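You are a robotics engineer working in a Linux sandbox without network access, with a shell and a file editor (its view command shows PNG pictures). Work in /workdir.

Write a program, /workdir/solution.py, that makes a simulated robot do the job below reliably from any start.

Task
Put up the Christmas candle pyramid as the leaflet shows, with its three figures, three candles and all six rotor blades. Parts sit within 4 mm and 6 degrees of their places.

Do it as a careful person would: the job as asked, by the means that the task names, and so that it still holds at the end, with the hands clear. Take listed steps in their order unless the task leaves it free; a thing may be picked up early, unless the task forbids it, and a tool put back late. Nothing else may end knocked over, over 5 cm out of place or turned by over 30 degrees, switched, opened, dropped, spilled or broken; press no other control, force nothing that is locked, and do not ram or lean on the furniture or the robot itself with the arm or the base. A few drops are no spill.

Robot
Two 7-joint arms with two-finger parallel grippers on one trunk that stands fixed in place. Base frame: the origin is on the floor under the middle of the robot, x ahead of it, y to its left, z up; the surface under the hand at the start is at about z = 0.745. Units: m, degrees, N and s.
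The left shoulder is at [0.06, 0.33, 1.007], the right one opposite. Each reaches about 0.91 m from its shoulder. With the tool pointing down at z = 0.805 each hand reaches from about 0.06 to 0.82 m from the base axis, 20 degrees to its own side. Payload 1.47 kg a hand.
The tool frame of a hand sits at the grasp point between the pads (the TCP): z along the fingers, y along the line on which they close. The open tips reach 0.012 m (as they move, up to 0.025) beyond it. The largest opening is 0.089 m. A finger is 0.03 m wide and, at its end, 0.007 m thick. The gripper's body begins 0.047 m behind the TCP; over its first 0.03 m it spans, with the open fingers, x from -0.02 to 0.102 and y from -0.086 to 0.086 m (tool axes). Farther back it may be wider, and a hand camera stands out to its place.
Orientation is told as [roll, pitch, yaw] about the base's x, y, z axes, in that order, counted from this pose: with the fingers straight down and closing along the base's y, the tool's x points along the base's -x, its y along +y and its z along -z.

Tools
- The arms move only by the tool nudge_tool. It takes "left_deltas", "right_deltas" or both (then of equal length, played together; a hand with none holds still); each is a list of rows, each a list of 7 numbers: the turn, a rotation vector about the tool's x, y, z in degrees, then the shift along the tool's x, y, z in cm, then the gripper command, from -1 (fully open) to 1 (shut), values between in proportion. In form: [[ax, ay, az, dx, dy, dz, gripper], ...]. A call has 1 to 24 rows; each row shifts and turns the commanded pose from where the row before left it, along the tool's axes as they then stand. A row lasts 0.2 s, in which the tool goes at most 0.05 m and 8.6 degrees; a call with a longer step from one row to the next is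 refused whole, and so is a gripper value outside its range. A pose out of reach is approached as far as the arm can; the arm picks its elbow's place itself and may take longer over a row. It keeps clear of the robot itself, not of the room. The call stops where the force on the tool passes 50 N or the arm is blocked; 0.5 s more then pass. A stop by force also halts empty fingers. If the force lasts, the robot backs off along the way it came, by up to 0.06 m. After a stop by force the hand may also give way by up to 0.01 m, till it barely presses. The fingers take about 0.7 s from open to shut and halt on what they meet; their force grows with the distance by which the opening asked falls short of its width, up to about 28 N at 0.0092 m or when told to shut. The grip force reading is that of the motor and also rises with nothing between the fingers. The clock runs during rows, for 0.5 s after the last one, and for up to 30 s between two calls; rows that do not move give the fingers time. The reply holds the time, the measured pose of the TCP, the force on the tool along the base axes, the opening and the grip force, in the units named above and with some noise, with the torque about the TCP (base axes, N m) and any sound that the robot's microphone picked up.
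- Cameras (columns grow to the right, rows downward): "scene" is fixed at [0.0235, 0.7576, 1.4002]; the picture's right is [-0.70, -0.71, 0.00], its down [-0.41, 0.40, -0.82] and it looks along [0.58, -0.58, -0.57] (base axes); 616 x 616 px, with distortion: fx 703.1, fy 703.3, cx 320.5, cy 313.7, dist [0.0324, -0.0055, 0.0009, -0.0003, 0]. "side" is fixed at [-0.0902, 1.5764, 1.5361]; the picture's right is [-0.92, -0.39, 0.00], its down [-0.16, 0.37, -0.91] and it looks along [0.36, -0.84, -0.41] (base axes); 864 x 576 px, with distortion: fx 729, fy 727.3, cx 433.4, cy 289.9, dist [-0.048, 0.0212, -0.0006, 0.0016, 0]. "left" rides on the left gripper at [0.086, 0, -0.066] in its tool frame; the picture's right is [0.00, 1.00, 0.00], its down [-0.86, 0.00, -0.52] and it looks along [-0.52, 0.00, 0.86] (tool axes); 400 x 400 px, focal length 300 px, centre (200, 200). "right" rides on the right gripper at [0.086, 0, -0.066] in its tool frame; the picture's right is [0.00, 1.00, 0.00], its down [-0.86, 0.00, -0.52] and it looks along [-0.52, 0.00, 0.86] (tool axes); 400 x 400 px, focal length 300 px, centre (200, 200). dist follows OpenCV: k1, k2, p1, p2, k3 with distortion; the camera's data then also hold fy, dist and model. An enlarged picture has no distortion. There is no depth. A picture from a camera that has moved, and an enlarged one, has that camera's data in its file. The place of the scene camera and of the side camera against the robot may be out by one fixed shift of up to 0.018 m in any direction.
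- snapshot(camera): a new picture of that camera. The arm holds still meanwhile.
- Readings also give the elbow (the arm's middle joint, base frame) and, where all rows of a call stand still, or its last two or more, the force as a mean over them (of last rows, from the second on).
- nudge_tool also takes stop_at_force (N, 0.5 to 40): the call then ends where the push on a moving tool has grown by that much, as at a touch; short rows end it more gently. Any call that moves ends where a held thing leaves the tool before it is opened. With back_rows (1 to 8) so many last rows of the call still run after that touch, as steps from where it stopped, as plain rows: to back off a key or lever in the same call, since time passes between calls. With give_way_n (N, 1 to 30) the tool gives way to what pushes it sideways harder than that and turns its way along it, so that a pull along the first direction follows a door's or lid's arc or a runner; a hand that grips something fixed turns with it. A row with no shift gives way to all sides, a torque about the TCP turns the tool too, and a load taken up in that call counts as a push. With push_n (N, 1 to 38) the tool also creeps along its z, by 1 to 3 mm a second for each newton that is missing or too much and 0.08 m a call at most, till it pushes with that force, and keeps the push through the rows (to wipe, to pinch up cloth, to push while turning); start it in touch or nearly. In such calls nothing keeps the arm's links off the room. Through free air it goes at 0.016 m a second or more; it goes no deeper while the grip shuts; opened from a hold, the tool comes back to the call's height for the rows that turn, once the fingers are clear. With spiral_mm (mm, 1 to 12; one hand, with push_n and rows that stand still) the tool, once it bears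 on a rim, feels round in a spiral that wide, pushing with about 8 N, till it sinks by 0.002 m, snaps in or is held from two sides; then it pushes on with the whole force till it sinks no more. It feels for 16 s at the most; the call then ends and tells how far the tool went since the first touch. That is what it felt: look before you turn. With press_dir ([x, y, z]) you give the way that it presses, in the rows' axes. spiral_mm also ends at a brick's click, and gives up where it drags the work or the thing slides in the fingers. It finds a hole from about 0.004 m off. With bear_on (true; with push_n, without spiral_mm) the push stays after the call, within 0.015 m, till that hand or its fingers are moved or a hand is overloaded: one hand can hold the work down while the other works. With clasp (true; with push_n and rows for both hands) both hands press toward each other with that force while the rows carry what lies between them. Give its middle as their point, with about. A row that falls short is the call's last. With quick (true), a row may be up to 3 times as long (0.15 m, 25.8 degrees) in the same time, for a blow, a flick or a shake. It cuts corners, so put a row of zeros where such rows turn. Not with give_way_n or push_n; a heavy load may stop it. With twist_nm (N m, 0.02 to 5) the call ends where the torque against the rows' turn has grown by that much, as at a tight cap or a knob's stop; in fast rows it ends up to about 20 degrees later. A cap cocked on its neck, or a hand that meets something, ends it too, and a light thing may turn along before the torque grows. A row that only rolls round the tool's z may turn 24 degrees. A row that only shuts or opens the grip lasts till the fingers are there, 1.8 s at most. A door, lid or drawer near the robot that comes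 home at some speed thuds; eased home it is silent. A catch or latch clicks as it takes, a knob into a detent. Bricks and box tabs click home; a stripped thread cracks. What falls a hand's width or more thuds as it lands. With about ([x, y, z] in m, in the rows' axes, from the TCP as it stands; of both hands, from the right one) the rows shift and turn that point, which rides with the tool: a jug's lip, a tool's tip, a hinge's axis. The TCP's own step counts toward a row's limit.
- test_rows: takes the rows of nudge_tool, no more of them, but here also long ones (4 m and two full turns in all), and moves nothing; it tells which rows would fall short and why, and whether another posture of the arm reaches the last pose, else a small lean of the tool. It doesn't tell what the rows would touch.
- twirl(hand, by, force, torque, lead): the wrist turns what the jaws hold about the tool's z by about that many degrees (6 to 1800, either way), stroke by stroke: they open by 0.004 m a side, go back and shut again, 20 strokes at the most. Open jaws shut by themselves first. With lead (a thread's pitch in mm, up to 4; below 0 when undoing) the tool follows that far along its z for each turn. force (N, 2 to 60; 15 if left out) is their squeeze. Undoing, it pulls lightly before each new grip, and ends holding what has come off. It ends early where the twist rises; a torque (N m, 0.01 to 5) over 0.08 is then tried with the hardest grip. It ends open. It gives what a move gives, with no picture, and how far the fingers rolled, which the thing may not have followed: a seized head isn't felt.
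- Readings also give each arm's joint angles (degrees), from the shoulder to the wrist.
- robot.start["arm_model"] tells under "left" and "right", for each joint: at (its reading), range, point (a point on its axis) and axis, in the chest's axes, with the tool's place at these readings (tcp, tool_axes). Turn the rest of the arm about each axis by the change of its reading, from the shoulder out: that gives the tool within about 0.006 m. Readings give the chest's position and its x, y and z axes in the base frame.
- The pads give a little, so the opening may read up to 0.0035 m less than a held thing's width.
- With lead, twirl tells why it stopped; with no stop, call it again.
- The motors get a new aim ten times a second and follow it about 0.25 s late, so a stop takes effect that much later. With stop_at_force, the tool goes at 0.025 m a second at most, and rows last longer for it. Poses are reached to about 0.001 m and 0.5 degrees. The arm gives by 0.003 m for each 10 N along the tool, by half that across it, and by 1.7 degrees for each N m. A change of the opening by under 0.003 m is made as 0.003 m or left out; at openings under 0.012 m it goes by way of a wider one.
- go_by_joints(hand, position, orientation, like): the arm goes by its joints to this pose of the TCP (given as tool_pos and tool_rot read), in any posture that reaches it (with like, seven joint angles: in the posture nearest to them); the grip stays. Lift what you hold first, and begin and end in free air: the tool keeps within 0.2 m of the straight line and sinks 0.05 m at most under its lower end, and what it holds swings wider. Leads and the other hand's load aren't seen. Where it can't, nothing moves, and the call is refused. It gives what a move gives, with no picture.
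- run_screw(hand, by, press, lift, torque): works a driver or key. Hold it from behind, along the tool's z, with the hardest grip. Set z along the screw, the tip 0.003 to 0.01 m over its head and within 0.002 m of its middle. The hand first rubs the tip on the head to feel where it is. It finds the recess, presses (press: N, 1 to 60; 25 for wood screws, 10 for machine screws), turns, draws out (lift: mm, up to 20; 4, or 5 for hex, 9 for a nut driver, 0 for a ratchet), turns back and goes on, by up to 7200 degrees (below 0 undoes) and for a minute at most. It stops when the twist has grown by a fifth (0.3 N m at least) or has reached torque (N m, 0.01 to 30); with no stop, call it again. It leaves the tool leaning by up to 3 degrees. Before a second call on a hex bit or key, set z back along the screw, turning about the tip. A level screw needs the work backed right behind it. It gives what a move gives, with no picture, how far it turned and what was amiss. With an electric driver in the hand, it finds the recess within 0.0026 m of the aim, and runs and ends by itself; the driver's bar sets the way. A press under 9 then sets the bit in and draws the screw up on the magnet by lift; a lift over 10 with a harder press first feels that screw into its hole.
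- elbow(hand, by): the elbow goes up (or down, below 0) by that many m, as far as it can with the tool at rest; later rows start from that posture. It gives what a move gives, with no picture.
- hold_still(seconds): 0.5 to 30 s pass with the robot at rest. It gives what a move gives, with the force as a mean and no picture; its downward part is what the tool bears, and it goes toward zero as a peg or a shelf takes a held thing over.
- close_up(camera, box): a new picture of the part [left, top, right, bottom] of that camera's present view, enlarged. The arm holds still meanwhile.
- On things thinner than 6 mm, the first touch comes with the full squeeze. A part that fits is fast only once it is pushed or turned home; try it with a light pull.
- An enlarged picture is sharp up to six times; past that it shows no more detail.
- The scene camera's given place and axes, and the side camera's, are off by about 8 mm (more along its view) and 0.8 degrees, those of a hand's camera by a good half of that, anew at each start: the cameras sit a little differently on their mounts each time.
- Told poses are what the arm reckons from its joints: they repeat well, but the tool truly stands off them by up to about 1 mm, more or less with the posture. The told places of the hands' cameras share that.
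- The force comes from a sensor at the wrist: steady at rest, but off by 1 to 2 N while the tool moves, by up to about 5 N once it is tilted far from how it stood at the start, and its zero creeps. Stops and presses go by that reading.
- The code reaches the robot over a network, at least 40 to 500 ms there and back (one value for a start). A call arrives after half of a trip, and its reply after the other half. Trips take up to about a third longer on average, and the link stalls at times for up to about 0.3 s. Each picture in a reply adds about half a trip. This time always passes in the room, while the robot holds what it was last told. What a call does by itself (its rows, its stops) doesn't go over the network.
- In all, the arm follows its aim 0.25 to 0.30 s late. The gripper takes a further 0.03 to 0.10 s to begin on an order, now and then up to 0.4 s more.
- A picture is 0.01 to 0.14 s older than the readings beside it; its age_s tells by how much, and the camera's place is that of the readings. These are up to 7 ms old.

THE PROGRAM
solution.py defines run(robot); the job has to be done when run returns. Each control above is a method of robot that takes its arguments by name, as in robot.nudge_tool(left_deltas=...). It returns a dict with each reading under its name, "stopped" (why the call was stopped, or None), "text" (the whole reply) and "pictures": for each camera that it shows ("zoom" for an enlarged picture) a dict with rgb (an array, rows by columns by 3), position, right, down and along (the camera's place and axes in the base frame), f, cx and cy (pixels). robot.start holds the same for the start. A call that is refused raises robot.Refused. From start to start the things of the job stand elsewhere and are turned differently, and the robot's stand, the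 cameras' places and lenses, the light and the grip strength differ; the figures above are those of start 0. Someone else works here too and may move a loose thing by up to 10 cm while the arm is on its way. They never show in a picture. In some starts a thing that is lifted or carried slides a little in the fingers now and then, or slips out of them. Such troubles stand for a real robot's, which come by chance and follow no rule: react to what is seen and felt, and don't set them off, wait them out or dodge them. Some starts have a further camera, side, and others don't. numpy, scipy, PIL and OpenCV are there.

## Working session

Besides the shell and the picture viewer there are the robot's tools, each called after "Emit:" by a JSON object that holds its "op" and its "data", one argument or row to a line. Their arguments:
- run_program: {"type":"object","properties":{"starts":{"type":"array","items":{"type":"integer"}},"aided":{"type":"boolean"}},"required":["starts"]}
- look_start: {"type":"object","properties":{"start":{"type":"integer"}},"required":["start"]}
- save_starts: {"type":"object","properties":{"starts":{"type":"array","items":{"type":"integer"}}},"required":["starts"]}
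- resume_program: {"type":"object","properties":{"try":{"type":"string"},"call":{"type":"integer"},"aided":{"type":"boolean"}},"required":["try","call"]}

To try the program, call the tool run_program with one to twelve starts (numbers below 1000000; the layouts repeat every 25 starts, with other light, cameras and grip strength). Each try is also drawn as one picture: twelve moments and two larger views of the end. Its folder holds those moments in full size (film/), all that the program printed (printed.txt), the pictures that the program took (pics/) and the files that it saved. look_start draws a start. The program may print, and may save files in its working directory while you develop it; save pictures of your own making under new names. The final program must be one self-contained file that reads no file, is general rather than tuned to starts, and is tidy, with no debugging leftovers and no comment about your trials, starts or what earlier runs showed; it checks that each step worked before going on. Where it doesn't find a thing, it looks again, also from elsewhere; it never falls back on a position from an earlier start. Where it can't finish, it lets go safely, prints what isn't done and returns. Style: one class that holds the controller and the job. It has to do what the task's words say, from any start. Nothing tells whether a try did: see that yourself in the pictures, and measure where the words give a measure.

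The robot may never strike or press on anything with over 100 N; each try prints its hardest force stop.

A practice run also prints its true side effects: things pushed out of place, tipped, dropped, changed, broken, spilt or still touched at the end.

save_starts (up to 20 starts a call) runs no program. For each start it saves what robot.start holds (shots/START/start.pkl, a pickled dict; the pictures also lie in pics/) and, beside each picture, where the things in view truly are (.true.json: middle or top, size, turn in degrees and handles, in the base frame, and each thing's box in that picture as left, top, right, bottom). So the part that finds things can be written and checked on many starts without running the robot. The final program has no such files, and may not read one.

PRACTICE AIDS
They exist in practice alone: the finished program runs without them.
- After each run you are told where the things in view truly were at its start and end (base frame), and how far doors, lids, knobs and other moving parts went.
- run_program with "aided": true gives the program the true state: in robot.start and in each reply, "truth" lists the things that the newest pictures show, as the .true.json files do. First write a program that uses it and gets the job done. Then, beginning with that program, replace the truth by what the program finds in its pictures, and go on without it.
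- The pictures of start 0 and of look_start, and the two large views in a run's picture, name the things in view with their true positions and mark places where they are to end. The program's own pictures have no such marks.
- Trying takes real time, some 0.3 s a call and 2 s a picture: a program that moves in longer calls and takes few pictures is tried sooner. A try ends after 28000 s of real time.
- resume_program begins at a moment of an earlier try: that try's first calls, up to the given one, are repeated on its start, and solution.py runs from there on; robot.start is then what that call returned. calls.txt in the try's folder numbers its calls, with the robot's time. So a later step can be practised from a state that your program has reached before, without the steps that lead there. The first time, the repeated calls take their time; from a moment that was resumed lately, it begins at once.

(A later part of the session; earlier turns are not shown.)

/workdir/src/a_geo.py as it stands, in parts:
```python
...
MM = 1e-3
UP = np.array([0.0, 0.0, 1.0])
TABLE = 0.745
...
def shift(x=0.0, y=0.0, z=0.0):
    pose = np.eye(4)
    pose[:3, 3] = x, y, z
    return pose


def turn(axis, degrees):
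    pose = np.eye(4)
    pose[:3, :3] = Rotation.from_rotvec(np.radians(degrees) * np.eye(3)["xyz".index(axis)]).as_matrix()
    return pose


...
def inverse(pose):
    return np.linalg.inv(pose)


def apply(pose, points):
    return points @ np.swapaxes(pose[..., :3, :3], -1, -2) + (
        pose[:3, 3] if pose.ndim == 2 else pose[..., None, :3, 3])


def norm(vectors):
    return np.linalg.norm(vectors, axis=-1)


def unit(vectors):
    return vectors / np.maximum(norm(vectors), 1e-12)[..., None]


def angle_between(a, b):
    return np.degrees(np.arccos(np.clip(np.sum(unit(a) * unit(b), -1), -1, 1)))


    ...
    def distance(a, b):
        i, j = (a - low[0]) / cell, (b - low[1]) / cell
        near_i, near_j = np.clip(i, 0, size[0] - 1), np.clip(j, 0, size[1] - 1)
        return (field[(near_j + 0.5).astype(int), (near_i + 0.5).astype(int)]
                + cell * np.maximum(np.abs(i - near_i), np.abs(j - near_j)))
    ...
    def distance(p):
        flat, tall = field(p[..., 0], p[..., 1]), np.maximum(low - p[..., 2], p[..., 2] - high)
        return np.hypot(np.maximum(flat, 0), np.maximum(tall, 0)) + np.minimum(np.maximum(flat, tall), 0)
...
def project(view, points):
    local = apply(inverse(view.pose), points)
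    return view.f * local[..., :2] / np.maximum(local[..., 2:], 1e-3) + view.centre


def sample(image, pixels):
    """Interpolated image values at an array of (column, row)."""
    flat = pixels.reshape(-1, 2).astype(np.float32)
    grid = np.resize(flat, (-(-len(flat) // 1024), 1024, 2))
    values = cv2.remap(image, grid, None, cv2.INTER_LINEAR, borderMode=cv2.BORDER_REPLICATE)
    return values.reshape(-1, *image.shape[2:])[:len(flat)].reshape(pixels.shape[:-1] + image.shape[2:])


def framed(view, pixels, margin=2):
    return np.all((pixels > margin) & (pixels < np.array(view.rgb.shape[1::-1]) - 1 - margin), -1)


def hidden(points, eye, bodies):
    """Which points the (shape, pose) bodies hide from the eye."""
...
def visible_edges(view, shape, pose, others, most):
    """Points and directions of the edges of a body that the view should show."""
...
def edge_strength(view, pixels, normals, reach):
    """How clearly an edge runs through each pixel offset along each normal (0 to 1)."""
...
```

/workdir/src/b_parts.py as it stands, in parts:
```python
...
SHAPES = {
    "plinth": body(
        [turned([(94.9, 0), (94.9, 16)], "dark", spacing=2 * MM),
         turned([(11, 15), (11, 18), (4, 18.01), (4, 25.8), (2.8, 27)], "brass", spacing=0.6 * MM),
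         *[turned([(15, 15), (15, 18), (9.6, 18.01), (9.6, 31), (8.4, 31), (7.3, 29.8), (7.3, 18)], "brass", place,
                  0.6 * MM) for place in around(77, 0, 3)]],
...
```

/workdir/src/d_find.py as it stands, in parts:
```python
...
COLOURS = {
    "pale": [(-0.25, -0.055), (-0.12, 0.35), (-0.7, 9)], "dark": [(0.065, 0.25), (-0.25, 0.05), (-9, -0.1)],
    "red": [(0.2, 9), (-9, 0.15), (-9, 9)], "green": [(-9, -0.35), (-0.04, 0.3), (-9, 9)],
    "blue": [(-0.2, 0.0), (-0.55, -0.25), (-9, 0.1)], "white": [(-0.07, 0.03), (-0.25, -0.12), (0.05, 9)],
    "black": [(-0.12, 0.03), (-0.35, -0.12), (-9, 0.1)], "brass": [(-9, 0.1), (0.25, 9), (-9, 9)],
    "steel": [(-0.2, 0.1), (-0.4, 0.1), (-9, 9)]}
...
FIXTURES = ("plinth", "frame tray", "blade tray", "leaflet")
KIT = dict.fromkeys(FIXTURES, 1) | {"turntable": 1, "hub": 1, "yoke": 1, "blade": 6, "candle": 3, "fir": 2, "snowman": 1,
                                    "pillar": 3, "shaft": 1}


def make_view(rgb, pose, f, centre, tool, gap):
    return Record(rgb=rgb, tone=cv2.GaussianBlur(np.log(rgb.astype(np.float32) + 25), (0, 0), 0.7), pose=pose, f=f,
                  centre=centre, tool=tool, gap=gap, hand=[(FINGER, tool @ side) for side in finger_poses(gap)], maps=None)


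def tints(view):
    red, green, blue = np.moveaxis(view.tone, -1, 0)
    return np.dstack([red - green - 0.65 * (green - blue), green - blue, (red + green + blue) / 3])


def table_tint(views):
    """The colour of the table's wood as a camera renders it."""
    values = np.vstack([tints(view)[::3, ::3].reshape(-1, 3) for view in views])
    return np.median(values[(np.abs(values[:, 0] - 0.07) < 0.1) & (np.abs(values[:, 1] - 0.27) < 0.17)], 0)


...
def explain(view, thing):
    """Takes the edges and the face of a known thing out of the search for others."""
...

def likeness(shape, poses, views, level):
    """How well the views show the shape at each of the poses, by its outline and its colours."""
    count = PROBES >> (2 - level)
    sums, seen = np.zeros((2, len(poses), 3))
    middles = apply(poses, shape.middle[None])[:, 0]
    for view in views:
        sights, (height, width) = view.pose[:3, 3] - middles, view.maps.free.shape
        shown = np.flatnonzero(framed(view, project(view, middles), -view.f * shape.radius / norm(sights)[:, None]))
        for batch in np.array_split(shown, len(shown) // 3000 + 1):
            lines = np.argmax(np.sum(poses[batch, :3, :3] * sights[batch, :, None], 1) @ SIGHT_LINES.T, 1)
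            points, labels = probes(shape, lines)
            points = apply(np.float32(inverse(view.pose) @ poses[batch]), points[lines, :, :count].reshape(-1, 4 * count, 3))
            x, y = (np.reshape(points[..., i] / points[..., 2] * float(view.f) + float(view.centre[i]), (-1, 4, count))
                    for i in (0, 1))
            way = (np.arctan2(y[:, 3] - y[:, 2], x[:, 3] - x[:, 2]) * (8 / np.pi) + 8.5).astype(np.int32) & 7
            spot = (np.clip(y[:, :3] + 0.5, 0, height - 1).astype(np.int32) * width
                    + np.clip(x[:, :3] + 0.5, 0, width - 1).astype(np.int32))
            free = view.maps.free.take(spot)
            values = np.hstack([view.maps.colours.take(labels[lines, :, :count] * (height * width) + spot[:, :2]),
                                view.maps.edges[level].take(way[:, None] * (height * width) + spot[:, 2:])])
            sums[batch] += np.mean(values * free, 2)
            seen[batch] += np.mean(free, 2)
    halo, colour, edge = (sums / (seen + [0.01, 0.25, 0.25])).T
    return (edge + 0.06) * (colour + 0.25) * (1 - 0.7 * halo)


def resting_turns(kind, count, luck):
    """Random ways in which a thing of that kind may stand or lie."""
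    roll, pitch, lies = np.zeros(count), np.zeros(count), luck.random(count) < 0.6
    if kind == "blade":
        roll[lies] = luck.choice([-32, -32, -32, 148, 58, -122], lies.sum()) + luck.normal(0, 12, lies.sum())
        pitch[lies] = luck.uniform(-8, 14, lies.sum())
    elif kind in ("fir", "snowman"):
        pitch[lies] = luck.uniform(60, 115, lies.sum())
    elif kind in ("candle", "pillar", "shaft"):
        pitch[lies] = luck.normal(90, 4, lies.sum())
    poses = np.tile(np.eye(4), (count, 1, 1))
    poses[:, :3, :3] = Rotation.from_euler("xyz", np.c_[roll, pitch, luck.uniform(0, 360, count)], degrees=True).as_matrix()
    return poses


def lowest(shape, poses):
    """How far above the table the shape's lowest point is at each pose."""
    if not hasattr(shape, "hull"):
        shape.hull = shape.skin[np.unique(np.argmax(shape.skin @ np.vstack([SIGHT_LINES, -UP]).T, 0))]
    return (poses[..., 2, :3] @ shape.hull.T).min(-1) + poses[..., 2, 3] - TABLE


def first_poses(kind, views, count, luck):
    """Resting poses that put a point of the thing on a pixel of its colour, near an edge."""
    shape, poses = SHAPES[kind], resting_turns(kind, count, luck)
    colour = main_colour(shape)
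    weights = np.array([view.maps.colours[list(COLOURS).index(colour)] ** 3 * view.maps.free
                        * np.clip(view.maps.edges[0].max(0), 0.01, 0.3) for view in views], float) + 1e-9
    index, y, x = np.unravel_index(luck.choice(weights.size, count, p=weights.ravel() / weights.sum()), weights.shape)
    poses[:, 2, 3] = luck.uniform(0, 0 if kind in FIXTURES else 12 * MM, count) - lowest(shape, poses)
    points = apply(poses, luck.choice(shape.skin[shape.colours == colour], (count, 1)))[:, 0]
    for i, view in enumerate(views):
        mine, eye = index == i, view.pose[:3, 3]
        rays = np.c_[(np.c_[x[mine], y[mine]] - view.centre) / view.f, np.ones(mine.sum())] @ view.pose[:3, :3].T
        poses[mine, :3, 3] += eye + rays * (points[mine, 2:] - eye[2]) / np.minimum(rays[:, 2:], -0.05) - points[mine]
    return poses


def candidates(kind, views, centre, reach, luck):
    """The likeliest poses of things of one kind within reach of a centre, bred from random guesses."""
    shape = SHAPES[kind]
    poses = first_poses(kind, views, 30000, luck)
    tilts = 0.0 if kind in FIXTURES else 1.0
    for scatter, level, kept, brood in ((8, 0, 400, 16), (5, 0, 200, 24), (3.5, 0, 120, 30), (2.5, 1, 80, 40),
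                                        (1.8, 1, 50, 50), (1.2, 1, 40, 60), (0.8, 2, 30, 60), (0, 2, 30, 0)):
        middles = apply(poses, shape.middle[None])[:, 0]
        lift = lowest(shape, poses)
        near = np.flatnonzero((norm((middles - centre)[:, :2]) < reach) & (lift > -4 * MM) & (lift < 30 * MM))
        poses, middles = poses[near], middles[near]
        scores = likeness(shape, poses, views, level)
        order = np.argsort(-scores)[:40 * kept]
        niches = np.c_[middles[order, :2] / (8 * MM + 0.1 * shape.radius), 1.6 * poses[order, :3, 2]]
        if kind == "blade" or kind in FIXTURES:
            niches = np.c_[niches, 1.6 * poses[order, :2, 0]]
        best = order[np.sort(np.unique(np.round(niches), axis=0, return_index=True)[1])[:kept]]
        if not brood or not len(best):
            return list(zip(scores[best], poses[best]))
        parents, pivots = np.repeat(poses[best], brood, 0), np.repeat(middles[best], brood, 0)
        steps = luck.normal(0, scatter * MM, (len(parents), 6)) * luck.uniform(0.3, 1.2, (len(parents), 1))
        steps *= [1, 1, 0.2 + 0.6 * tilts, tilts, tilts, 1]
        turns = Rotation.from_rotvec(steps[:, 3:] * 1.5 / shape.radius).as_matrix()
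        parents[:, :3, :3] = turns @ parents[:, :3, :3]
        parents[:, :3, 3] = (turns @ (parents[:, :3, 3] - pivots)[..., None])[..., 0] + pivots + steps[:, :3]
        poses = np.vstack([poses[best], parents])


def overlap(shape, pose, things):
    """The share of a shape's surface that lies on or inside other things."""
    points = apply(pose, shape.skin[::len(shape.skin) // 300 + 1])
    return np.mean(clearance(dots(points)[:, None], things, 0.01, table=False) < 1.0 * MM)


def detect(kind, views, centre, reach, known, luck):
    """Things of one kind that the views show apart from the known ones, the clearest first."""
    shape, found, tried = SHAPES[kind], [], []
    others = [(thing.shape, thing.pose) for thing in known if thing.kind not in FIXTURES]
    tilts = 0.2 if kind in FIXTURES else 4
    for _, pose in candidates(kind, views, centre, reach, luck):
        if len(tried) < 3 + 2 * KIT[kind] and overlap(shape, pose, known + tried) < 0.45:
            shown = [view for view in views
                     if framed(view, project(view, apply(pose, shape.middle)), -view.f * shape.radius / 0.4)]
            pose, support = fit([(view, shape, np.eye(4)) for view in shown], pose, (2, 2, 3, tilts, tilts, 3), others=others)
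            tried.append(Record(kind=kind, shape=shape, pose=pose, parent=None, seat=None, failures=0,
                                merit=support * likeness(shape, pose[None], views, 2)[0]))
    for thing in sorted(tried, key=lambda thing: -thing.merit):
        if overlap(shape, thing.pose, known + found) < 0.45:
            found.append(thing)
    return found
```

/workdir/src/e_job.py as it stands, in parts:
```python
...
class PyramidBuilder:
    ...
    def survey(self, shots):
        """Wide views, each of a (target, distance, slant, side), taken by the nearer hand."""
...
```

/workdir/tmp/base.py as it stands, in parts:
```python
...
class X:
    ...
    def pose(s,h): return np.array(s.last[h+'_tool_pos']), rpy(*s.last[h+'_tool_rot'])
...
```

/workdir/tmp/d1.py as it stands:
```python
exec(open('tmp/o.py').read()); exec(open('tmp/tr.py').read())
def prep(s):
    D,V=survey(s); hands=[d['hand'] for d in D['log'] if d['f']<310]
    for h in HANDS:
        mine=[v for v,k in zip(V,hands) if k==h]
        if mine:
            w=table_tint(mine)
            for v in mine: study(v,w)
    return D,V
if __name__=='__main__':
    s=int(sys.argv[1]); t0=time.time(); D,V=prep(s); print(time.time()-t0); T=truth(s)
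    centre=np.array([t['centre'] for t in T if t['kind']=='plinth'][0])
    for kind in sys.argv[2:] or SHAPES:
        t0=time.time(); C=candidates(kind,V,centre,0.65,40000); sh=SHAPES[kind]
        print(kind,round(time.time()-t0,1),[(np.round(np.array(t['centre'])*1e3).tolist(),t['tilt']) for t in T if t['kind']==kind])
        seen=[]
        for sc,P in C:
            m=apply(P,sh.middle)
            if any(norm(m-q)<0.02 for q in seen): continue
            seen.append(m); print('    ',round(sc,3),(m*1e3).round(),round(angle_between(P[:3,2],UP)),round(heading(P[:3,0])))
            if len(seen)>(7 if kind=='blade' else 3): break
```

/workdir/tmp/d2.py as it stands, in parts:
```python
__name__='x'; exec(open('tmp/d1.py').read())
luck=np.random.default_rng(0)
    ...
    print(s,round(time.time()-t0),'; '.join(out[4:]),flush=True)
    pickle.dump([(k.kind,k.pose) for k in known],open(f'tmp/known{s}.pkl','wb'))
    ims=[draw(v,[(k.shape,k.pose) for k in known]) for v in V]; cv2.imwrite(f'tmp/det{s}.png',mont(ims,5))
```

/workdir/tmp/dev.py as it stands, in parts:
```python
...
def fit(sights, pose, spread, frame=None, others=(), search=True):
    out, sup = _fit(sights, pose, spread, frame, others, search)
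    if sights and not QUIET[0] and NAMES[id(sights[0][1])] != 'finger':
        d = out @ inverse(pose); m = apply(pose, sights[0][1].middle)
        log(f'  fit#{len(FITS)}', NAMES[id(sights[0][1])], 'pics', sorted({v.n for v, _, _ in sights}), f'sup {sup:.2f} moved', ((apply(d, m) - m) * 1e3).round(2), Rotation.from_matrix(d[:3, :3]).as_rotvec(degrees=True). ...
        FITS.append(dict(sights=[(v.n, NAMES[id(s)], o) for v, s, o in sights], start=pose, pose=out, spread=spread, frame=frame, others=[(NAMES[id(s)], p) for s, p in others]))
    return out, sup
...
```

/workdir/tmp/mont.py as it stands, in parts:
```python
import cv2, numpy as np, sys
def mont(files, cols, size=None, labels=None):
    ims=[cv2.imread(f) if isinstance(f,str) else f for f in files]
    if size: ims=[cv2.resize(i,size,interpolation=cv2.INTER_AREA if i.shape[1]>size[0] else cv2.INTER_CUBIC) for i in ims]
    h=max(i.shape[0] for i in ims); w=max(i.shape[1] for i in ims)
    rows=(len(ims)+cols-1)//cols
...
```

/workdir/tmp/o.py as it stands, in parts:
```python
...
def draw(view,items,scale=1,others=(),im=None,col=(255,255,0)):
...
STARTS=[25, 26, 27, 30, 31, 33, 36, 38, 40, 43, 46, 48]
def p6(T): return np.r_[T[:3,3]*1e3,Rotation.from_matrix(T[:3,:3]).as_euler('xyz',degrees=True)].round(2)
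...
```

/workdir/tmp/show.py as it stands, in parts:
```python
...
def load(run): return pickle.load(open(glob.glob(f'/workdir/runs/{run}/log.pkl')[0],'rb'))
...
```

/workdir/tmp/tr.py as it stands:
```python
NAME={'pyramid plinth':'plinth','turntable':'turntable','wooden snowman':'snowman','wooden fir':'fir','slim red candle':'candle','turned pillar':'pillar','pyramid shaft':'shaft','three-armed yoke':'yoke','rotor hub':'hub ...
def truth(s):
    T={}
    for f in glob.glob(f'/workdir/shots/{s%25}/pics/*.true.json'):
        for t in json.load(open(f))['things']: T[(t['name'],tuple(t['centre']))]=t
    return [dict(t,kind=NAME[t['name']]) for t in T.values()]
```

```bash
cd /workdir && cat > tmp/d4.py <<'E'
__name__='x'; exec(open('tmp/d1.py').read())
luck=np.random.default_rng(0)
def feats(shape,pose,views,known):
    others=[(t.shape,t.pose) for t in known if t.kind not in FIXTURES]; O=[];S=[];per=[]
    for v in views:
        if not framed(v,project(v,apply(pose,shape.middle)),-v.f*shape.radius/.4): continue
        p,w=visible_edges(v,shape,pose,others,500)
        if len(p)<5: continue
        eye=v.pose[:3,3]; side=unit(np.cross(w,eye-p))*.8e-3; back=2*shape.radius*unit(eye-p)
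        out=~(hidden(p+side-back,eye,[(shape,pose)])&hidden(p-side-back,eye,[(shape,pose)]))
        px=project(v,p); n=unit(project(v,p+1e-4*w)-px)[:,::-1]*[1,-1]
        s=edge_strength(v,px,n,1).max(1); O.append(out);S.append(s)
    if not O: return 0,0,0
    O=np.concatenate(O);S=np.concatenate(S); return S[O].mean() if O.any() else 0,S[~O].mean() if (~O).any() else 0,O.mean()
src=open('src/d_find.py').read(); a=src.index('def likeness'); b=src.index('def resting_turns')
exec(src[a:b].replace('def likeness','def parts').replace('return (edge + 0.06) * (colour + 0.25) * (1 - 0.7 * halo)','return halo[0],colour[0],edge[0]'))
for s in map(int,sys.argv[1:]):
    t0=time.time(); D,V=prep(s); T=truth(s); known=[]; rows=[]
    centre=np.array([t['centre'] for t in T if t['kind']=='plinth'][0]); old=pickle.load(open(f'tmp/known{s}.pkl','rb'))
    for kind,n in KIT.items():
        if kind in FIXTURES: new=[Record(kind=k,shape=SHAPES[k],pose=P) for k,P in old if k==kind]
        else:
            tr=[np.array(t['centre']) for t in T if t['kind']==kind] if kind not in('blade','yoke') else [apply(P,SHAPES[k].middle) for k,P in old if k==kind]
            new=[]
            for f in detect(kind,V,centre,0.65,known,luck):
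                m=apply(f.pose,f.shape.middle); e=min([norm(m-c) for c in tr]+[9])*1e3
                rows.append((s,kind,e,angle_between(f.pose[:3,2],UP),f.merit,*parts(f.shape,f.pose[None],V,2),*feats(f.shape,f.pose,V,known),f.pose))
                if e<12 and len(new)<n: new.append(f)
        for f in new:
            known.append(f)
            for v in V: explain(v,f)
    pickle.dump(rows,open(f'tmp/rows{s}.pkl','wb')); print(s,time.time()-t0,len(known),flush=True)
E
(OMP_NUM_THREADS=1 OPENBLAS_NUM_THREADS=1 python3 tmp/d4.py 25 26 27 30 31 33 > tmp/d4a.txt 2>&1 &) ; OMP_NUM_THREADS=1 OPENBLAS_NUM_THREADS=1 python3 tmp/d4.py 36 38 40 43 46 48; sleep 15; cat tmp/d4a.txt
```

```text
36 97.61150431632996 18
38 77.40693783760071 16
40 83.61862206459045 22
43 74.05209541320801 22
46 88.45761251449585 16
48 81.60339832305908 20
25 101.25331425666809 21
26 74.87588477134705 19
27 78.08153080940247 17
30 80.64117050170898 20
31 77.94449663162231 18
33 85.25545382499695 20
```

```bash
cd /workdir && cat > tmp/d5.py <<'E'
exec(open('tmp/o.py').read())
R=sum([pickle.load(open(f'tmp/rows{s}.pkl','rb')) for s in STARTS],[])
for kind in list(KIT)[4:]:
    r=[x for x in R if x[1]==kind]; X=np.array([x[4:11] for x in r],float); ok=np.array([x[2]<12 for x in r])
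    print(kind,ok.sum(),'of',12*KIT[kind],' merit halo colour edge out inner share')
    print('   true min',X[ok].min(0).round(2),'med',np.median(X[ok],0).round(2))
    f=np.flatnonzero(~ok); f=f[np.argsort(-X[f,0])][:4]
    for i in f: print('   false',r[i][0],round(r[i][2]),round(r[i][3]),X[i].round(2),(r[i][11][:3,3]*1e3).round())
E
python3 tmp/d5.py
```

```text
turntable 17 of 12  merit halo colour edge out inner share
   true min [0.04 0.06 0.82 0.09 0.79 0.24 0.3 ] med [0.31 0.09 0.9  0.3  0.98 0.89 0.35]
   false 38 17 23 [0.05 0.23 0.88 0.11 0.76 0.33 0.36] [673. 352. 768.]
   false 36 18 25 [0.03 0.23 0.84 0.07 0.73 0.32 0.34] [608. 352. 769.]
   false 48 15 24 [0.03 0.32 0.9  0.08 0.71 0.22 0.36] [ 703. -277.  765.]
   false 46 21 28 [0.03 0.27 0.87 0.07 0.66 0.2  0.35] [610. 354. 771.]
hub 12 of 12  merit halo colour edge out inner share
   true min [0.18 0.26 0.9  0.27 0.83 0.63 0.34] med [0.23 0.29 0.93 0.28 0.85 0.69 0.38]
yoke 8 of 12  merit halo colour edge out inner share
   true min [0.01 0.14 0.48 0.06 0.41 0.31 0.51] med [0.21 0.24 0.77 0.28 0.81 0.63 0.58]
   false 27 29 0 [0.25 0.1  0.77 0.29 0.86 0.68 0.58] [550. 377. 750.]
   false 38 29 0 [0.24 0.19 0.81 0.31 0.85 0.64 0.58] [602. 469. 751.]
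   false 48 29 1 [0.23 0.21 0.83 0.28 0.84 0.67 0.57] [ 733. -141.  753.]
   false 43 29 1 [0.23 0.18 0.81 0.28 0.85 0.66 0.62] [593. 408. 750.]
blade 50 of 72  merit halo colour edge out inner share
   true min [0.17 0.07 0.67 0.24 0.7  0.57 0.63] med [0.27 0.18 0.77 0.32 0.88 0.74 0.73]
   false 43 66 4 [0.25 0.2  0.72 0.33 0.85 0.77 0.7 ] [ 634. -225.  765.]
   false 33 66 3 [0.21 0.2  0.7  0.28 0.84 0.82 0.67] [ 567. -339.  765.]
candle 56 of 36  merit halo colour edge out inner share
   true min [0.05 0.03 0.45 0.09 0.45 0.4  0.56] med [0.12 0.09 0.73 0.18 0.78 0.58 0.7 ]
   false 46 13 151 [0.09 0.09 0.64 0.14 0.61 0.65 0.82] [453. -79. 798.]
   false 25 15 148 [0.06 0.13 0.61 0.14 0.45 0.64 0.84] [529. -29. 806.]
   false 25 14 27 [0.05 0.16 0.56 0.13 0.52 0.22 0.79] [625.  13. 749.]
   false 40 19 143 [0.05 0.04 0.49 0.11 0.45 0.74 0.79] [ 497. -388.  800.]
fir 22 of 24  merit halo colour edge out inner share
   true min [0.05 0.02 0.63 0.11 0.51 0.17 0.46] med [0.13 0.1  0.81 0.18 0.78 0.47 0.63]
   false 30 406 54 [0.08 0.1  0.61 0.16 0.66 0.22 0.67] [ 808. -535.  754.]
   false 38 216 48 [0.08 0.16 0.66 0.15 0.76 0.32 0.6 ] [ 867. -435.  743.]
   false 38 203 11 [0.07 0.17 0.57 0.16 0.67 0.57 0.65] [ 855. -407.  757.]
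   false 43 330 47 [0.07 0.26 0.63 0.17 0.64 0.14 0.71] [ 861. -485.  750.]
snowman 12 of 12  merit halo colour edge out inner share
   true min [0.11 0.07 0.73 0.17 0.63 0.63 0.42] med [0.14 0.27 0.78 0.21 0.74 0.81 0.45]
   false 25 16 145 [0.06 0.32 0.58 0.17 0.51 0.69 0.46] [447.  14. 793.]
   false 25 13 42 [0.05 0.19 0.47 0.14 0.5  0.47 0.44] [441.   8. 743.]
   false 43 383 12 [0.03 0.15 0.47 0.15 0.2  0.33 0.39] [347. 267. 749.]
   false 31 194 63 [0.03 0.25 0.66 0.11 0.29 0.43 0.47] [ 280. -131.  752.]
pillar 22 of 36  merit halo colour edge out inner share
   true min [0.05 0.18 0.3  0.13 0.7  0.35 0.57] med [0.07 0.27 0.39 0.17 0.81 0.5  0.62]
   false 48 683 23 [0.06 0.29 0.45 0.16 0.73 0.24 0.68] [ 390. -830.  743.]
   false 48 592 29 [0.05 0.34 0.54 0.16 0.75 0.21 0.49] [262.   7. 755.]
   false 33 756 23 [0.05 0.23 0.32 0.14 0.64 0.52 0.67] [ 789. -570.  774.]
   false 48 661 14 [0.05 0.26 0.43 0.16 0.62 0.36 0.62] [ 387. -830.  748.]
shaft 11 of 12  merit halo colour edge out inner share
   true min [0.1  0.   0.56 0.14 0.66 0.39 0.74] med [0.14 0.02 0.59 0.19 0.79 0.56 0.77]
   false 46 539 105 [0.12 0.13 0.49 0.22 0.84 0.04 0.92] [1017. -141.  776.]
   false 26 350 95 [0.1  0.1  0.37 0.23 0.77 0.04 0.91] [763. 415. 756.]
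   false 31 13 1 [0.1  0.01 0.45 0.2  0.81 0.31 0.75] [701. 235. 763.]
   false 40 319 82 [0.09 0.12 0.52 0.18 0.7  0.   0.89] [864. 366. 752.]
```

```bash
cd /workdir && cat > tmp/d6.py <<'E'
__name__='x'; exec(open('tmp/d1.py').read())
R=sum([pickle.load(open(f'tmp/rows{s}.pkl','rb')) for s in STARTS],[])
for s in STARTS:
    T=truth(s)
    for kind in('pillar','fir','shaft'):
        r=[x for x in R if x[0]==s and x[1]==kind]
        if sum(x[2]<12 for x in r)!=KIT[kind]: print(s,kind,'truth',len([t for t in T if t['kind']==kind]),[(round(x[2]),round(x[3]),round(x[4],2),round(x[11][2,3]*1e3)) for x in r[:5]])
for kind in ('pillar','shaft','blade'):
  for s in STARTS[::2]:
    D,V=survey(s); hands=[d['hand'] for d in D['log'] if d['f']<310]; vals=[]
    for v,h in zip(V,hands):
        w=table_tint([u for u,k in zip(V,hands) if k==h]); t=tints(v)-w
        for x in R:
            if x[0]==s and x[1]==kind and x[2]<8:
                sh=SHAPES[kind]; p=apply(x[11],sh.skin[::7]); eye=v.pose[:3,3]
                face=sh.distance(sh.skin[::7]+1.5e-3*(unit(eye-p)@x[11][:3,:3]))>1.1e-3
                p=p[face]; p=p[framed(v,project(v,p))&(p[:,2]>(.77 if kind!='blade' else 0))]
                if len(p): p=p[~hidden(p,eye,v.hand)]; vals.append(sample(t,project(v,p))) if len(p) else 0
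    if vals: print(kind,s,np.percentile(np.vstack(vals),[10,50,90],axis=0).T.round(2).tolist())
E
python3 tmp/d6.py
```

```text
25 fir truth 2 [(2, 100, np.float64(0.09), 763), (17, 102, np.float64(0.07), 778), (424, 54, np.float64(0.05), 748), (429, 78, np.float64(0.04), 754)]
26 pillar truth 3 [(1, 0, np.float64(0.08), 751), (610, 91, np.float64(0.04), 775), (615, 103, np.float64(0.03), 778), (326, 113, np.float64(0.03), 795), (753, 20, np.float64(0.03), 756)]
26 fir truth 2 [(2, 1, np.float64(0.15), 751), (2, 95, np.float64(0.15), 759), (11, 66, np.float64(0.05), 754), (316, 72, np.float64(0.05), 752)]
27 pillar truth 3 [(1, 0, np.float64(0.07), 751), (2, 0, np.float64(0.06), 750), (582, 93, np.float64(0.03), 777), (600, 103, np.float64(0.03), 789), (581, 101, np.float64(0.03), 773)]
30 pillar truth 3 [(1, 0, np.float64(0.07), 751), (610, 86, np.float64(0.04), 777), (325, 85, np.float64(0.04), 758), (610, 83, np.float64(0.03), 763), (606, 94, np.float64(0.03), 778)]
31 pillar truth 3 [(2, 1, np.float64(0.05), 750), (671, 7, np.float64(0.04), 758), (586, 12, np.float64(0.04), 743), (497, 87, np.float64(0.04), 754), (503, 91, np.float64(0.03), 765)]
31 shaft truth 1 [(13, 1, np.float64(0.1), 763), (315, 106, np.float64(0.08), 780), (346, 101, np.float64(0.08), 774), (315, 91, np.float64(0.07), 752), (314, 98, np.float64(0.05), 770)]
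33 pillar truth 3 [(1, 1, np.float64(0.07), 751), (1, 0, np.float64(0.06), 751), (756, 23, np.float64(0.05), 774), (292, 110, np.float64(0.04), 796), (291, 113, np.float64(0.04), 804)]
36 pillar truth 3 [(1, 0, np.float64(0.07), 752), (2, 1, np.float64(0.07), 752), (14, 8, np.float64(0.05), 745), (608, 94, np.float64(0.04), 766), (596, 100, np.float64(0.03), 773)]
36 fir truth 2 [(3, 1, np.float64(0.17), 742), (420, 39, np.float64(0.06), 754)]
38 fir truth 2 [(2, 1, np.float64(0.14), 750), (216, 48, np.float64(0.08), 743), (203, 11, np.float64(0.07), 757)]
40 pillar truth 3 [(2, 1, np.float64(0.08), 752), (2, 1, np.float64(0.08), 751), (687, 8, np.float64(0.04), 755), (675, 23, np.float64(0.03), 754), (379, 9, np.float64(0.03), 755)]
46 pillar truth 3 [(451, 79, np.float64(0.03), 755), (495, 76, np.float64(0.03), 745), (618, 100, np.float64(0.03), 777), (499, 90, np.float64(0.03), 776), (619, 100, np.float64(0.03), 776)]
48 pillar truth 3 [(3, 1, np.float64(0.07), 753), (2, 0, np.float64(0.07), 753), (683, 23, np.float64(0.06), 743), (592, 29, np.float64(0.05), 755), (661, 14, np.float64(0.05), 748)]
pillar 25 [[-0.08, -0.07, -0.03], [-0.02, 0.07, 0.2], [-0.28, 0.15, 0.34]]
pillar 27 [[-0.08, -0.06, -0.03], [-0.04, 0.05, 0.22], [-0.28, 0.07, 0.33]]
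pillar 31 [[-0.08, -0.06, -0.02], [-0.03, 0.05, 0.2], [-0.3, 0.11, 0.28]]
pillar 36 [[-0.08, -0.07, -0.04], [-0.02, 0.04, 0.21], [-0.27, 0.06, 0.32]]
pillar 40 [[-0.08, -0.06, -0.02], [-0.07, 0.03, 0.2], [-0.21, 0.1, 0.32]]
shaft 27 [[-0.04, -0.01, 0.09], [-0.21, -0.11, -0.02], [-0.46, -0.06, 0.38]]
shaft 36 [[-0.03, -0.0, 0.1], [-0.21, -0.17, -0.08], [-0.47, -0.02, 0.29]]
shaft 40 [[-0.04, -0.03, 0.02], [-0.25, -0.13, 0.01], [-0.37, -0.09, 0.08]]
blade 25 [[-0.09, -0.08, -0.06], [-0.1, -0.03, 0.01], [0.02, 0.24, 0.4]]
blade 27 [[-0.09, -0.08, -0.05], [-0.07, -0.03, 0.02], [0.02, 0.27, 0.35]]
blade 31 [[-0.09, -0.08, -0.06], [-0.09, -0.04, -0.01], [0.08, 0.29, 0.39]]
blade 36 [[-0.09, -0.08, -0.06], [-0.12, -0.04, 0.01], [0.02, 0.27, 0.37]]
blade 40 [[-0.09, -0.08, -0.07], [-0.09, -0.03, 0.01], [-0.01, 0.25, 0.37]]
blade 46 [[-0.1, -0.08, -0.06], [-0.11, -0.05, -0.0], [-0.03, 0.28, 0.43]]
```

```bash
cd /workdir && cat > tmp/d7.py <<'E'
exec(open('tmp/o.py').read()); exec(open('tmp/tr.py').read())
R=sum([pickle.load(open(f'tmp/rows{s}.pkl','rb')) for s in STARTS],[])
for kind,tray in(('pillar','frame tray'),('shaft','frame tray'),('candle','blade tray'),('fir','blade tray'),('snowman','blade tray'),('blade','blade tray')):
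    P=[]
    for x in R:
        if x[1]==kind and x[3]<6 and (x[2]<8 or kind=='blade'):
            T=[p for k,p in pickle.load(open(f'tmp/known{x[0]}.pkl','rb')) if k==tray][0]; P.append(p6(inverse(T)@x[11]))
    P=np.array(P); keys=np.round(P[:,:2]/[20,20])
    for k in np.unique(keys,axis=0):
        m=(keys==k).all(1); print(kind,m.sum(),P[m].mean(0).round(1)[:6 if kind=='blade' else 3],P[m].std(0).round(1)[:3])
ims=[]
for s,c in((25,(.408,-.131,.756)),(36,(.412,-.273,.756)),(38,(.588,-.025,.769))):
    D,V=survey(s); n=0
    for v in V:
        u=project(v,np.array(c))
        if framed(v,u,5) and n<6:
            ims.append(cv2.resize(cv2.getRectSubPix(v.rgb[...,::-1].copy(),(100,100),tuple(map(float,u))),None,fx=2,fy=2,interpolation=cv2.INTER_CUBIC)); n+=1
    ims+=[np.zeros((200,200,3),np.uint8)]*(6-n)
cv2.imwrite('tmp/a.png',mont(ims,6))
E
python3 tmp/d7.py
```

```text
pillar 4 [100.4 -30.1   7.3] [0.2 0.1 0.3]
pillar 4 [100.6 -29.5   6.7] [0.5 0.3 0.3]
pillar 2 [99.9 29.8  7.1] [0.1 0.1 0.1]
pillar 5 [100.5  30.3   7.2] [0.4 0.3 0.5]
pillar 7 [100.3  90.5   7.1] [0.8 0.4 2. ]
shaft 6 [100.1 -90.8   7.4] [0.4 0.4 2.7]
shaft 1 [100.2 -89.7   6.7] [0. 0. 0.]
candle 1 [-160.8  -68.8    2. ] [0. 0. 0.]
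candle 1 [-163.3   89.3    1.4] [0. 0. 0.]
candle 1 [-141.8  -56.3    2.1] [0. 0. 0.]
candle 1 [-146.7   42.3    0.2] [0. 0. 0.]
candle 1 [-142.5   69.2    0.8] [0. 0. 0.]
candle 2 [-144.5   80.6    1.8] [0.7 7.6 0.5]
candle 1 [-123.8 -107.2    5.6] [0. 0. 0.]
candle 1 [-123.3  137.6    1.6] [0. 0. 0.]
candle 2 [-103.6  -63.5    6.9] [0.7 1.3 0.3]
candle 2 [-104.8   20.8    7. ] [0.1 0.2 1. ]
candle 2 [-104.8  103.     9.7] [0.  0.3 2.3]
candle 1 [-70.8 -18.5   7.6] [0. 0. 0.]
candle 1 [-83.3  64.2   5.4] [0. 0. 0.]
candle 2 [-77.   96.4   7.2] [4.8 1.7 0.3]
candle 2 [-87.6 137.4   1.9] [2.4 1.  1.2]
candle 1 [-44.  172.6   1.3] [0. 0. 0.]
candle 1 [ -23.6 -138.5    2.3] [0. 0. 0.]
candle 2 [ 17.6 138.7   1.1] [6.1 0.5 0.4]
candle 1 [  35.5 -141.7    1.8] [0. 0. 0.]
candle 1 [  73.6 -138.6    1. ] [0. 0. 0.]
candle 1 [ 76.4 -56.2   6.1] [0. 0. 0.]
candle 1 [82.4 11.2  6.9] [0. 0. 0.]
candle 1 [ 115.  -139.8    2.4] [0. 0. 0.]
fir 2 [-145.1   11.3   -1.4] [0.3 1.  0. ]
fir 1 [-111.  -140.6    0.3] [0. 0. 0.]
fir 1 [-105.2 -104.     5.8] [0. 0. 0.]
fir 6 [-104.2  -20.8    6.1] [0.6 0.4 0.5]
fir 1 [  79.6 -119.6    5.1] [0. 0. 0.]
snowman 1 [-162.4  129.5    2. ] [0. 0. 0.]
snowman 1 [-144.   -90.4    1.6] [0. 0. 0.]
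snowman 6 [-103.7   62.4    7.7] [0.5 0.9 0.6]
blade 4 [-34.3 -14.   20.9  -2.3   2.5 -89.7] [0.1 0.2 0.4]
blade 5 [-34.1 107.9  21.5  -2.9   3.2 -90.1] [0.2 0.1 0.9]
blade 7 [ 31.6 -14.2  20.1  -3.6   2.  -89.9] [0.2 0.2 1.1]
blade 6 [ 31.6 108.   21.   -2.8   2.9 -89.8] [0.2 0.1 0.9]
blade 2 [ 98.3 -14.4  19.5  -0.9   1.7 -90.2] [0.2 0.1 1.3]
blade 1 [ 97.6 108.   20.   -3.6   2.7 -90.2] [0. 0. 0.]
blade 1 [201.7 102.6  10.8  -3.6   3.4 157.3] [0. 0. 0.]
```

View /workdir/tmp/a.png

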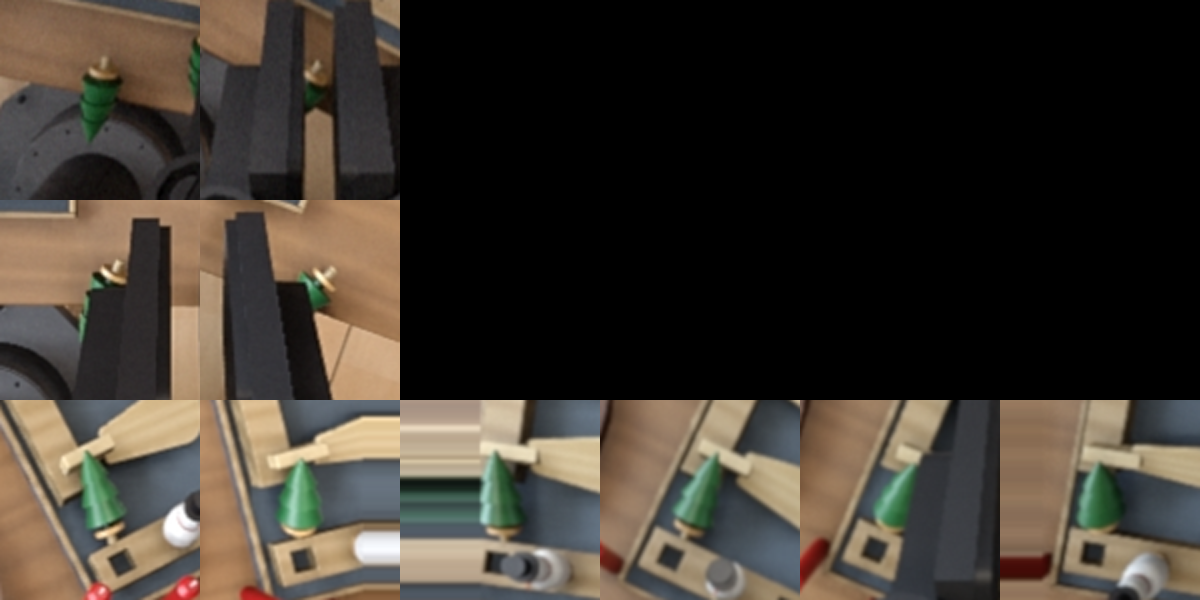

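```bash
cd /workdir && python3 - <<'E'
s=open('src/d_find.py').read()
s=s.replace('''"pillar": 3, "shaft": 1}

''','''"pillar": 3, "shaft": 1}
RODS = ("candle", "pillar", "shaft")
FIGURES = ("snowman", "fir")
# The merit from which a find counts as sure; small and pale things show less of themselves.
SURE = dict.fromkeys(KIT, 0.14) | {"yoke": 0.12, "candle": 0.09, "fir": 0.1, "snowman": 0.09, "pillar": 0.06, "shaft": 0.125}
# The trays' racks: what they can hold, and where.
RACKS = [("frame tray", ("pillar", "shaft"), [shift(0.1003, y, 0.007) for y in np.linspace(-0.09, 0.09, 4)]),
         ("blade tray", ("candle", *FIGURES), [shift(-0.104, y, 0.0065) for y in np.linspace(-0.1035, 0.1035, 6)]),
         ("blade tray", ("blade",), [shift(x, y, 0.0207) @ turn("z", -90) @ turn("y", 3) @ turn("x", -3)
                                     for x, y in product((-0.034, 0.032, 0.098), (-0.014, 0.108))])]
# Turns after which a thing looks much the same, but is the other way round.
TWINS = {kind: shift(0, 0, 2 * height * MM) @ turn("x", 180)
         for kind, height in (("blade", 5.2), ("candle", 27), ("shaft", 56))}

''')
s=s.replace('''    elif kind in ("fir", "snowman"):
        pitch[lies] = luck.uniform(60, 115, lies.sum())
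    elif kind in ("candle", "pillar", "shaft"):
        pitch[lies] = luck.normal(90, 4, lies.sum())
''','''    elif kind in FIGURES:
        pitch[lies] = luck.uniform(60, 115, lies.sum())
    elif kind in RODS:
        pitch[lies] = luck.normal(90, 6, lies.sum())
    elif kind not in FIXTURES:
        pitch[lies] = luck.uniform(0, 135 if kind == "hub" else 25, lies.sum())
''')
s=s.replace('''def lowest(shape, poses):''','''def plausibility(kind, poses):
    """A factor that marks down the tilts at which a thing seldom comes to rest."""
    tilt = angle_between(poses[..., :3, 2], UP)
    if kind == "blade":
        return np.where(tilt < 100, 1.0, 0.8)
    lying = (kind in FIGURES + RODS) & (tilt > 58) & (tilt < 120)
    return np.where((tilt < 9) | lying, 1.0, 0.65)


def lowest(shape, poses):''')
s=s.replace('''    weights = np.array([view.maps.colours[list(COLOURS).index(colour)] ** 3 * view.maps.free
                        * np.clip(view.maps.edges[0].max(0), 0.01, 0.3) for view in views], float) + 1e-9
    index, y, x = np.unravel_index(luck.choice(weights.size, count, p=weights.ravel() / weights.sum()), weights.shape)
    poses[:, 2, 3] = luck.uniform(0, 0 if kind in FIXTURES else 12 * MM, count) - lowest(shape, poses)
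''','''    weights = []
    for view in views:
        chance = view.maps.colours[list(COLOURS).index(colour)] ** 3
        # A patch far larger than the thing gets no more guesses than a patch of its size.
        size = int(4 * shape.radius * view.f / (view.pose[2, 3] - TABLE))
        weights.append(chance * view.maps.free * np.clip(view.maps.edges[0].max(0), 0.01, 0.3)
                       / (0.05 + cv2.blur(chance, (size, size))))
    weights = np.array(weights, float) + 1e-9
    index, y, x = np.unravel_index(luck.choice(weights.size, count, p=weights.ravel() / weights.sum()), weights.shape)
    poses[:, 2, 3] = (kind not in FIXTURES) * 30 * MM * luck.random(count) ** 3 - lowest(shape, poses)
''')
s=s.replace("(lift > -4 * MM) & (lift < 30 * MM))","(lift > -4 * MM) & (lift < 35 * MM))")
s=s.replace("        scores = likeness(shape, poses, views, level)\n","        scores = likeness(shape, poses, views, level) * plausibility(kind, poses)\n")
s=s.replace("            return list(zip(scores[best], poses[best]))","            return poses[best]")
a=s.index('def detect(')
s=s[:a]+'''def appraise(kind, pose, views, known):
    """The thing that the views show near a guessed pose, with the merit of the find."""
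    shape, tilts = SHAPES[kind], 0.2 if kind in FIXTURES else 4
    sights = [(view, shape, np.eye(4)) for view in views
              if framed(view, project(view, apply(pose, shape.middle)), -view.f * shape.radius / 0.4)]
    pose, support = fit(sights, pose, (2, 2, 3, tilts, tilts, 3),
                        others=[(thing.shape, thing.pose) for thing in known if thing.kind not in FIXTURES])
    return Record(kind=kind, shape=shape, pose=pose, parent=None, seat=None, failures=0,
                  merit=support * likeness(shape, pose[None], views, 2)[0] * plausibility(kind, pose))


def detect(kind, views, centre, reach, known, count, luck):
    """About count things of one kind that the views show apart from the known ones, the clearest first."""
    shape, found, tried = SHAPES[kind], [], []
    for pose in candidates(kind, views, centre, reach, luck):
        if len(tried) < 3 + 2 * count and overlap(shape, pose, known + tried) < 0.45:
            tried.append(appraise(kind, pose, views, known))
    tried.sort(key=lambda thing: -thing.merit)
    if kind in TWINS:
        tried += [appraise(kind, thing.pose @ TWINS[kind], views, known) for thing in tried[:count + 1]]
    for thing in sorted(tried, key=lambda thing: -thing.merit):
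        if overlap(shape, thing.pose, known + found) < 0.45 and lowest(shape, thing.pose) > -5 * MM:
            found.append(thing)
    return found


def in_racks(views, known):
    """Things that the views show in the racks of the known trays, the clearest first."""
    found = []
    for (holder, kinds, places), tray_seen in product(RACKS, known):
        for kind, place in product(kinds, places if tray_seen.kind == holder else ()):
            thing = appraise(kind, tray_seen.pose @ place, views, known)
            off = inverse(tray_seen.pose @ place) @ thing.pose
            if thing.merit > 0.6 * SURE[kind] and norm(off[:3, 3]) < 6 * MM and angle_between(off[:3, 2], UP) < 8:
                found.append(thing)
    return sorted(found, key=lambda thing: -thing.merit)
'''
open('src/d_find.py','w').write(s)
E
cat > tmp/d2.py <<'E'
__name__='x'; exec(open('tmp/d1.py').read())
luck=np.random.default_rng(0)
for s in map(int,sys.argv[1:]):
    t0=time.time(); D,V=prep(s); T=truth(s)
    known=[Record(kind=k,shape=SHAPES[k],pose=P) for k,P in pickle.load(open(f'tmp/known{s}.pkl','rb')) if k in FIXTURES]
    def add(f):
        known.append(f)
        for v in V: explain(v,f)
    for f in known:
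        for v in V: explain(v,f)
    def tag(f):
        m=apply(f.pose,f.shape.middle); e=min([norm(m-t['centre']) for t in T if t['kind']==f.kind]+[9])*1e3
        return f"{f.merit*100:.0f}"+(f"e{e:.0f}" if 5<e<999 and f.kind not in ('blade','yoke') else '')+(f"t{angle_between(f.pose[:3,2],UP):.0f}" if angle_between(f.pose[:3,2],UP)>6 else '')
    need=lambda k:KIT[k]-sum(t.kind==k for t in known)
    line=''
    for f in in_racks(V,known):
        if need(f.kind) and overlap(f.shape,f.pose,known)<.45: add(f); line+=f' {f.kind[:2]}{tag(f)}'
        else: line+=f' ({f.kind[:2]}{tag(f)})'
    centre=np.array([t['centre'] for t in T if t['kind']=='plinth'][0]); out=[line+f' [{time.time()-t0:.0f}s]']
    for kind in list(KIT)[4:]:
        line=''
        for rnd in range(2):
            if not need(kind): break
            for f in detect(kind,V,centre,0.65,known,need(kind),luck):
                if need(kind) and f.merit>SURE[kind]: add(f); line+=' '+tag(f)
                else: line+=' |'+tag(f); break
        if line: out.append(kind[:4]+line+(' MISSING' if need(kind) else ''))
    print(s,round(time.time()-t0),'; '.join(out),flush=True)
    pickle.dump([(k.kind,k.pose) for k in known],open(f'tmp/known{s}.pkl','wb'))
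    ims=[draw(v,[(k.shape,k.pose) for k in known]) for v in V]; cv2.imwrite(f'tmp/det{s}.png',mont(ims,5))
E
export OMP_NUM_THREADS=1 OPENBLAS_NUM_THREADS=1; (python3 tmp/d2.py 25 26 27 30 31 33 > tmp/d4a.txt 2>&1 &) ; python3 tmp/d2.py 36 38 40 43 46 48; sleep 15; cat tmp/d4a.txt
```

```text
36 101  bl26 bl24 bl22 bl21 sn15 sh14 pi7 pi6 pi4 [23s]; turn 36; hub 24; yoke 23 |6t23; blad 26t33 22t28 |5t28; cand 27 23 19 |5e14t117; fir 19 |5e417t7 |5e422t70 MISSING
38 57  bl27 bl24 bl23 bl21 bl20 sh15 sn13 pi10 pi9 pi7 [18s]; turn 31; hub 26; yoke 25 |5t24; blad 29t30; cand 20e6 19e6 16e5 |4e16t117; fir 13 |8t64 |8t62 MISSING
40 43  bl28 bl26 bl25 bl24 ca14 fi14 sh13 sn12 ca10 ca10 pi8 pi6 pi5 [17s]; turn 36; hub 27; yoke 23; blad 36t33 33t33; fir 19 |9e16
43 48  bl29 bl28 bl26 bl26 bl24 fi14 sh11 pi8 fi8 pi7 pi6 [20s]; turn 35 |5e12; hub 25; yoke 24 |6t20; blad 35t32 |26t36; cand 25 19 18 |4e24t102; snow 17 |2e351t9
46 43  bl20 bl20 bl19 sh16 sn15 fi14 fi11 ca8 pi7 pi6 pi5 [14s]; turn 30; hub 20; yoke 22 |6t17; blad 34t36 28t27 20t38; cand 21 18e5 |5e10t120
48 44  bl28 bl24 bl24 bl24 sh15 sn13 ca9e6 pi7 pi7 pi6 [14s]; turn 35; hub 22; yoke 24 |7t18; blad 30t16 29t34; cand 19e5 18e5 |4e23t101; fir 19 |9t84 |10t85 MISSING
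25 98  bl20 bl18 bl18 bl16 sh13 pi10 pi10 pi9 [20s]; turn 37 |2e40; hub 27; yoke 26 |2t7; blad 31t29 29t34; cand 21e5 21e6 21e6 |4e15t147; fir |9t96 |9t105 MISSING; snow 11t88
26 63  bl29 bl23 bl21 bl19 sh16 fi15 ca8e5 pi7 pi4 pi4 [20s]; turn 27; hub 21 |5e10t10; yoke 21 |4t8; blad 39t37 18 |5t13; cand 30 20 |5e30t90; fir 13t96 |7e315t62; snow 19 |3e29
27 53  bl20 bl19 bl19 bl18 sh15 ca10 ca9e7 pi6 pi6 pi6 [16s]; turn 35 |3e10; hub 20; yoke 26 |5t24; blad 32t34 31t33; cand 20 |5e12t154; fir 12t97 10t97 |9t96; snow 15t95 |4e511t71
30 56  bl26 bl23 bl19 bl18 fi12 sh11 pi7 pi7 [15s]; turn 32 |2e25; hub 26; yoke 24 |4t19; blad 28t34 25t32; cand 18 13e6 11e8 |5e17; fir 11t113 |6e410t59; snow 19t91; pill |4e321t88 |3e326t94 MISSING
31 39  bl26 bl21 bl20 bl20 fi14 fi13 sn12 ca10 sh10 pi6 pi5 pi5 [14s]; turn 30; hub 22; yoke 20 |2; blad 38t35 30 |23t24; cand 19 14 |6e32
```

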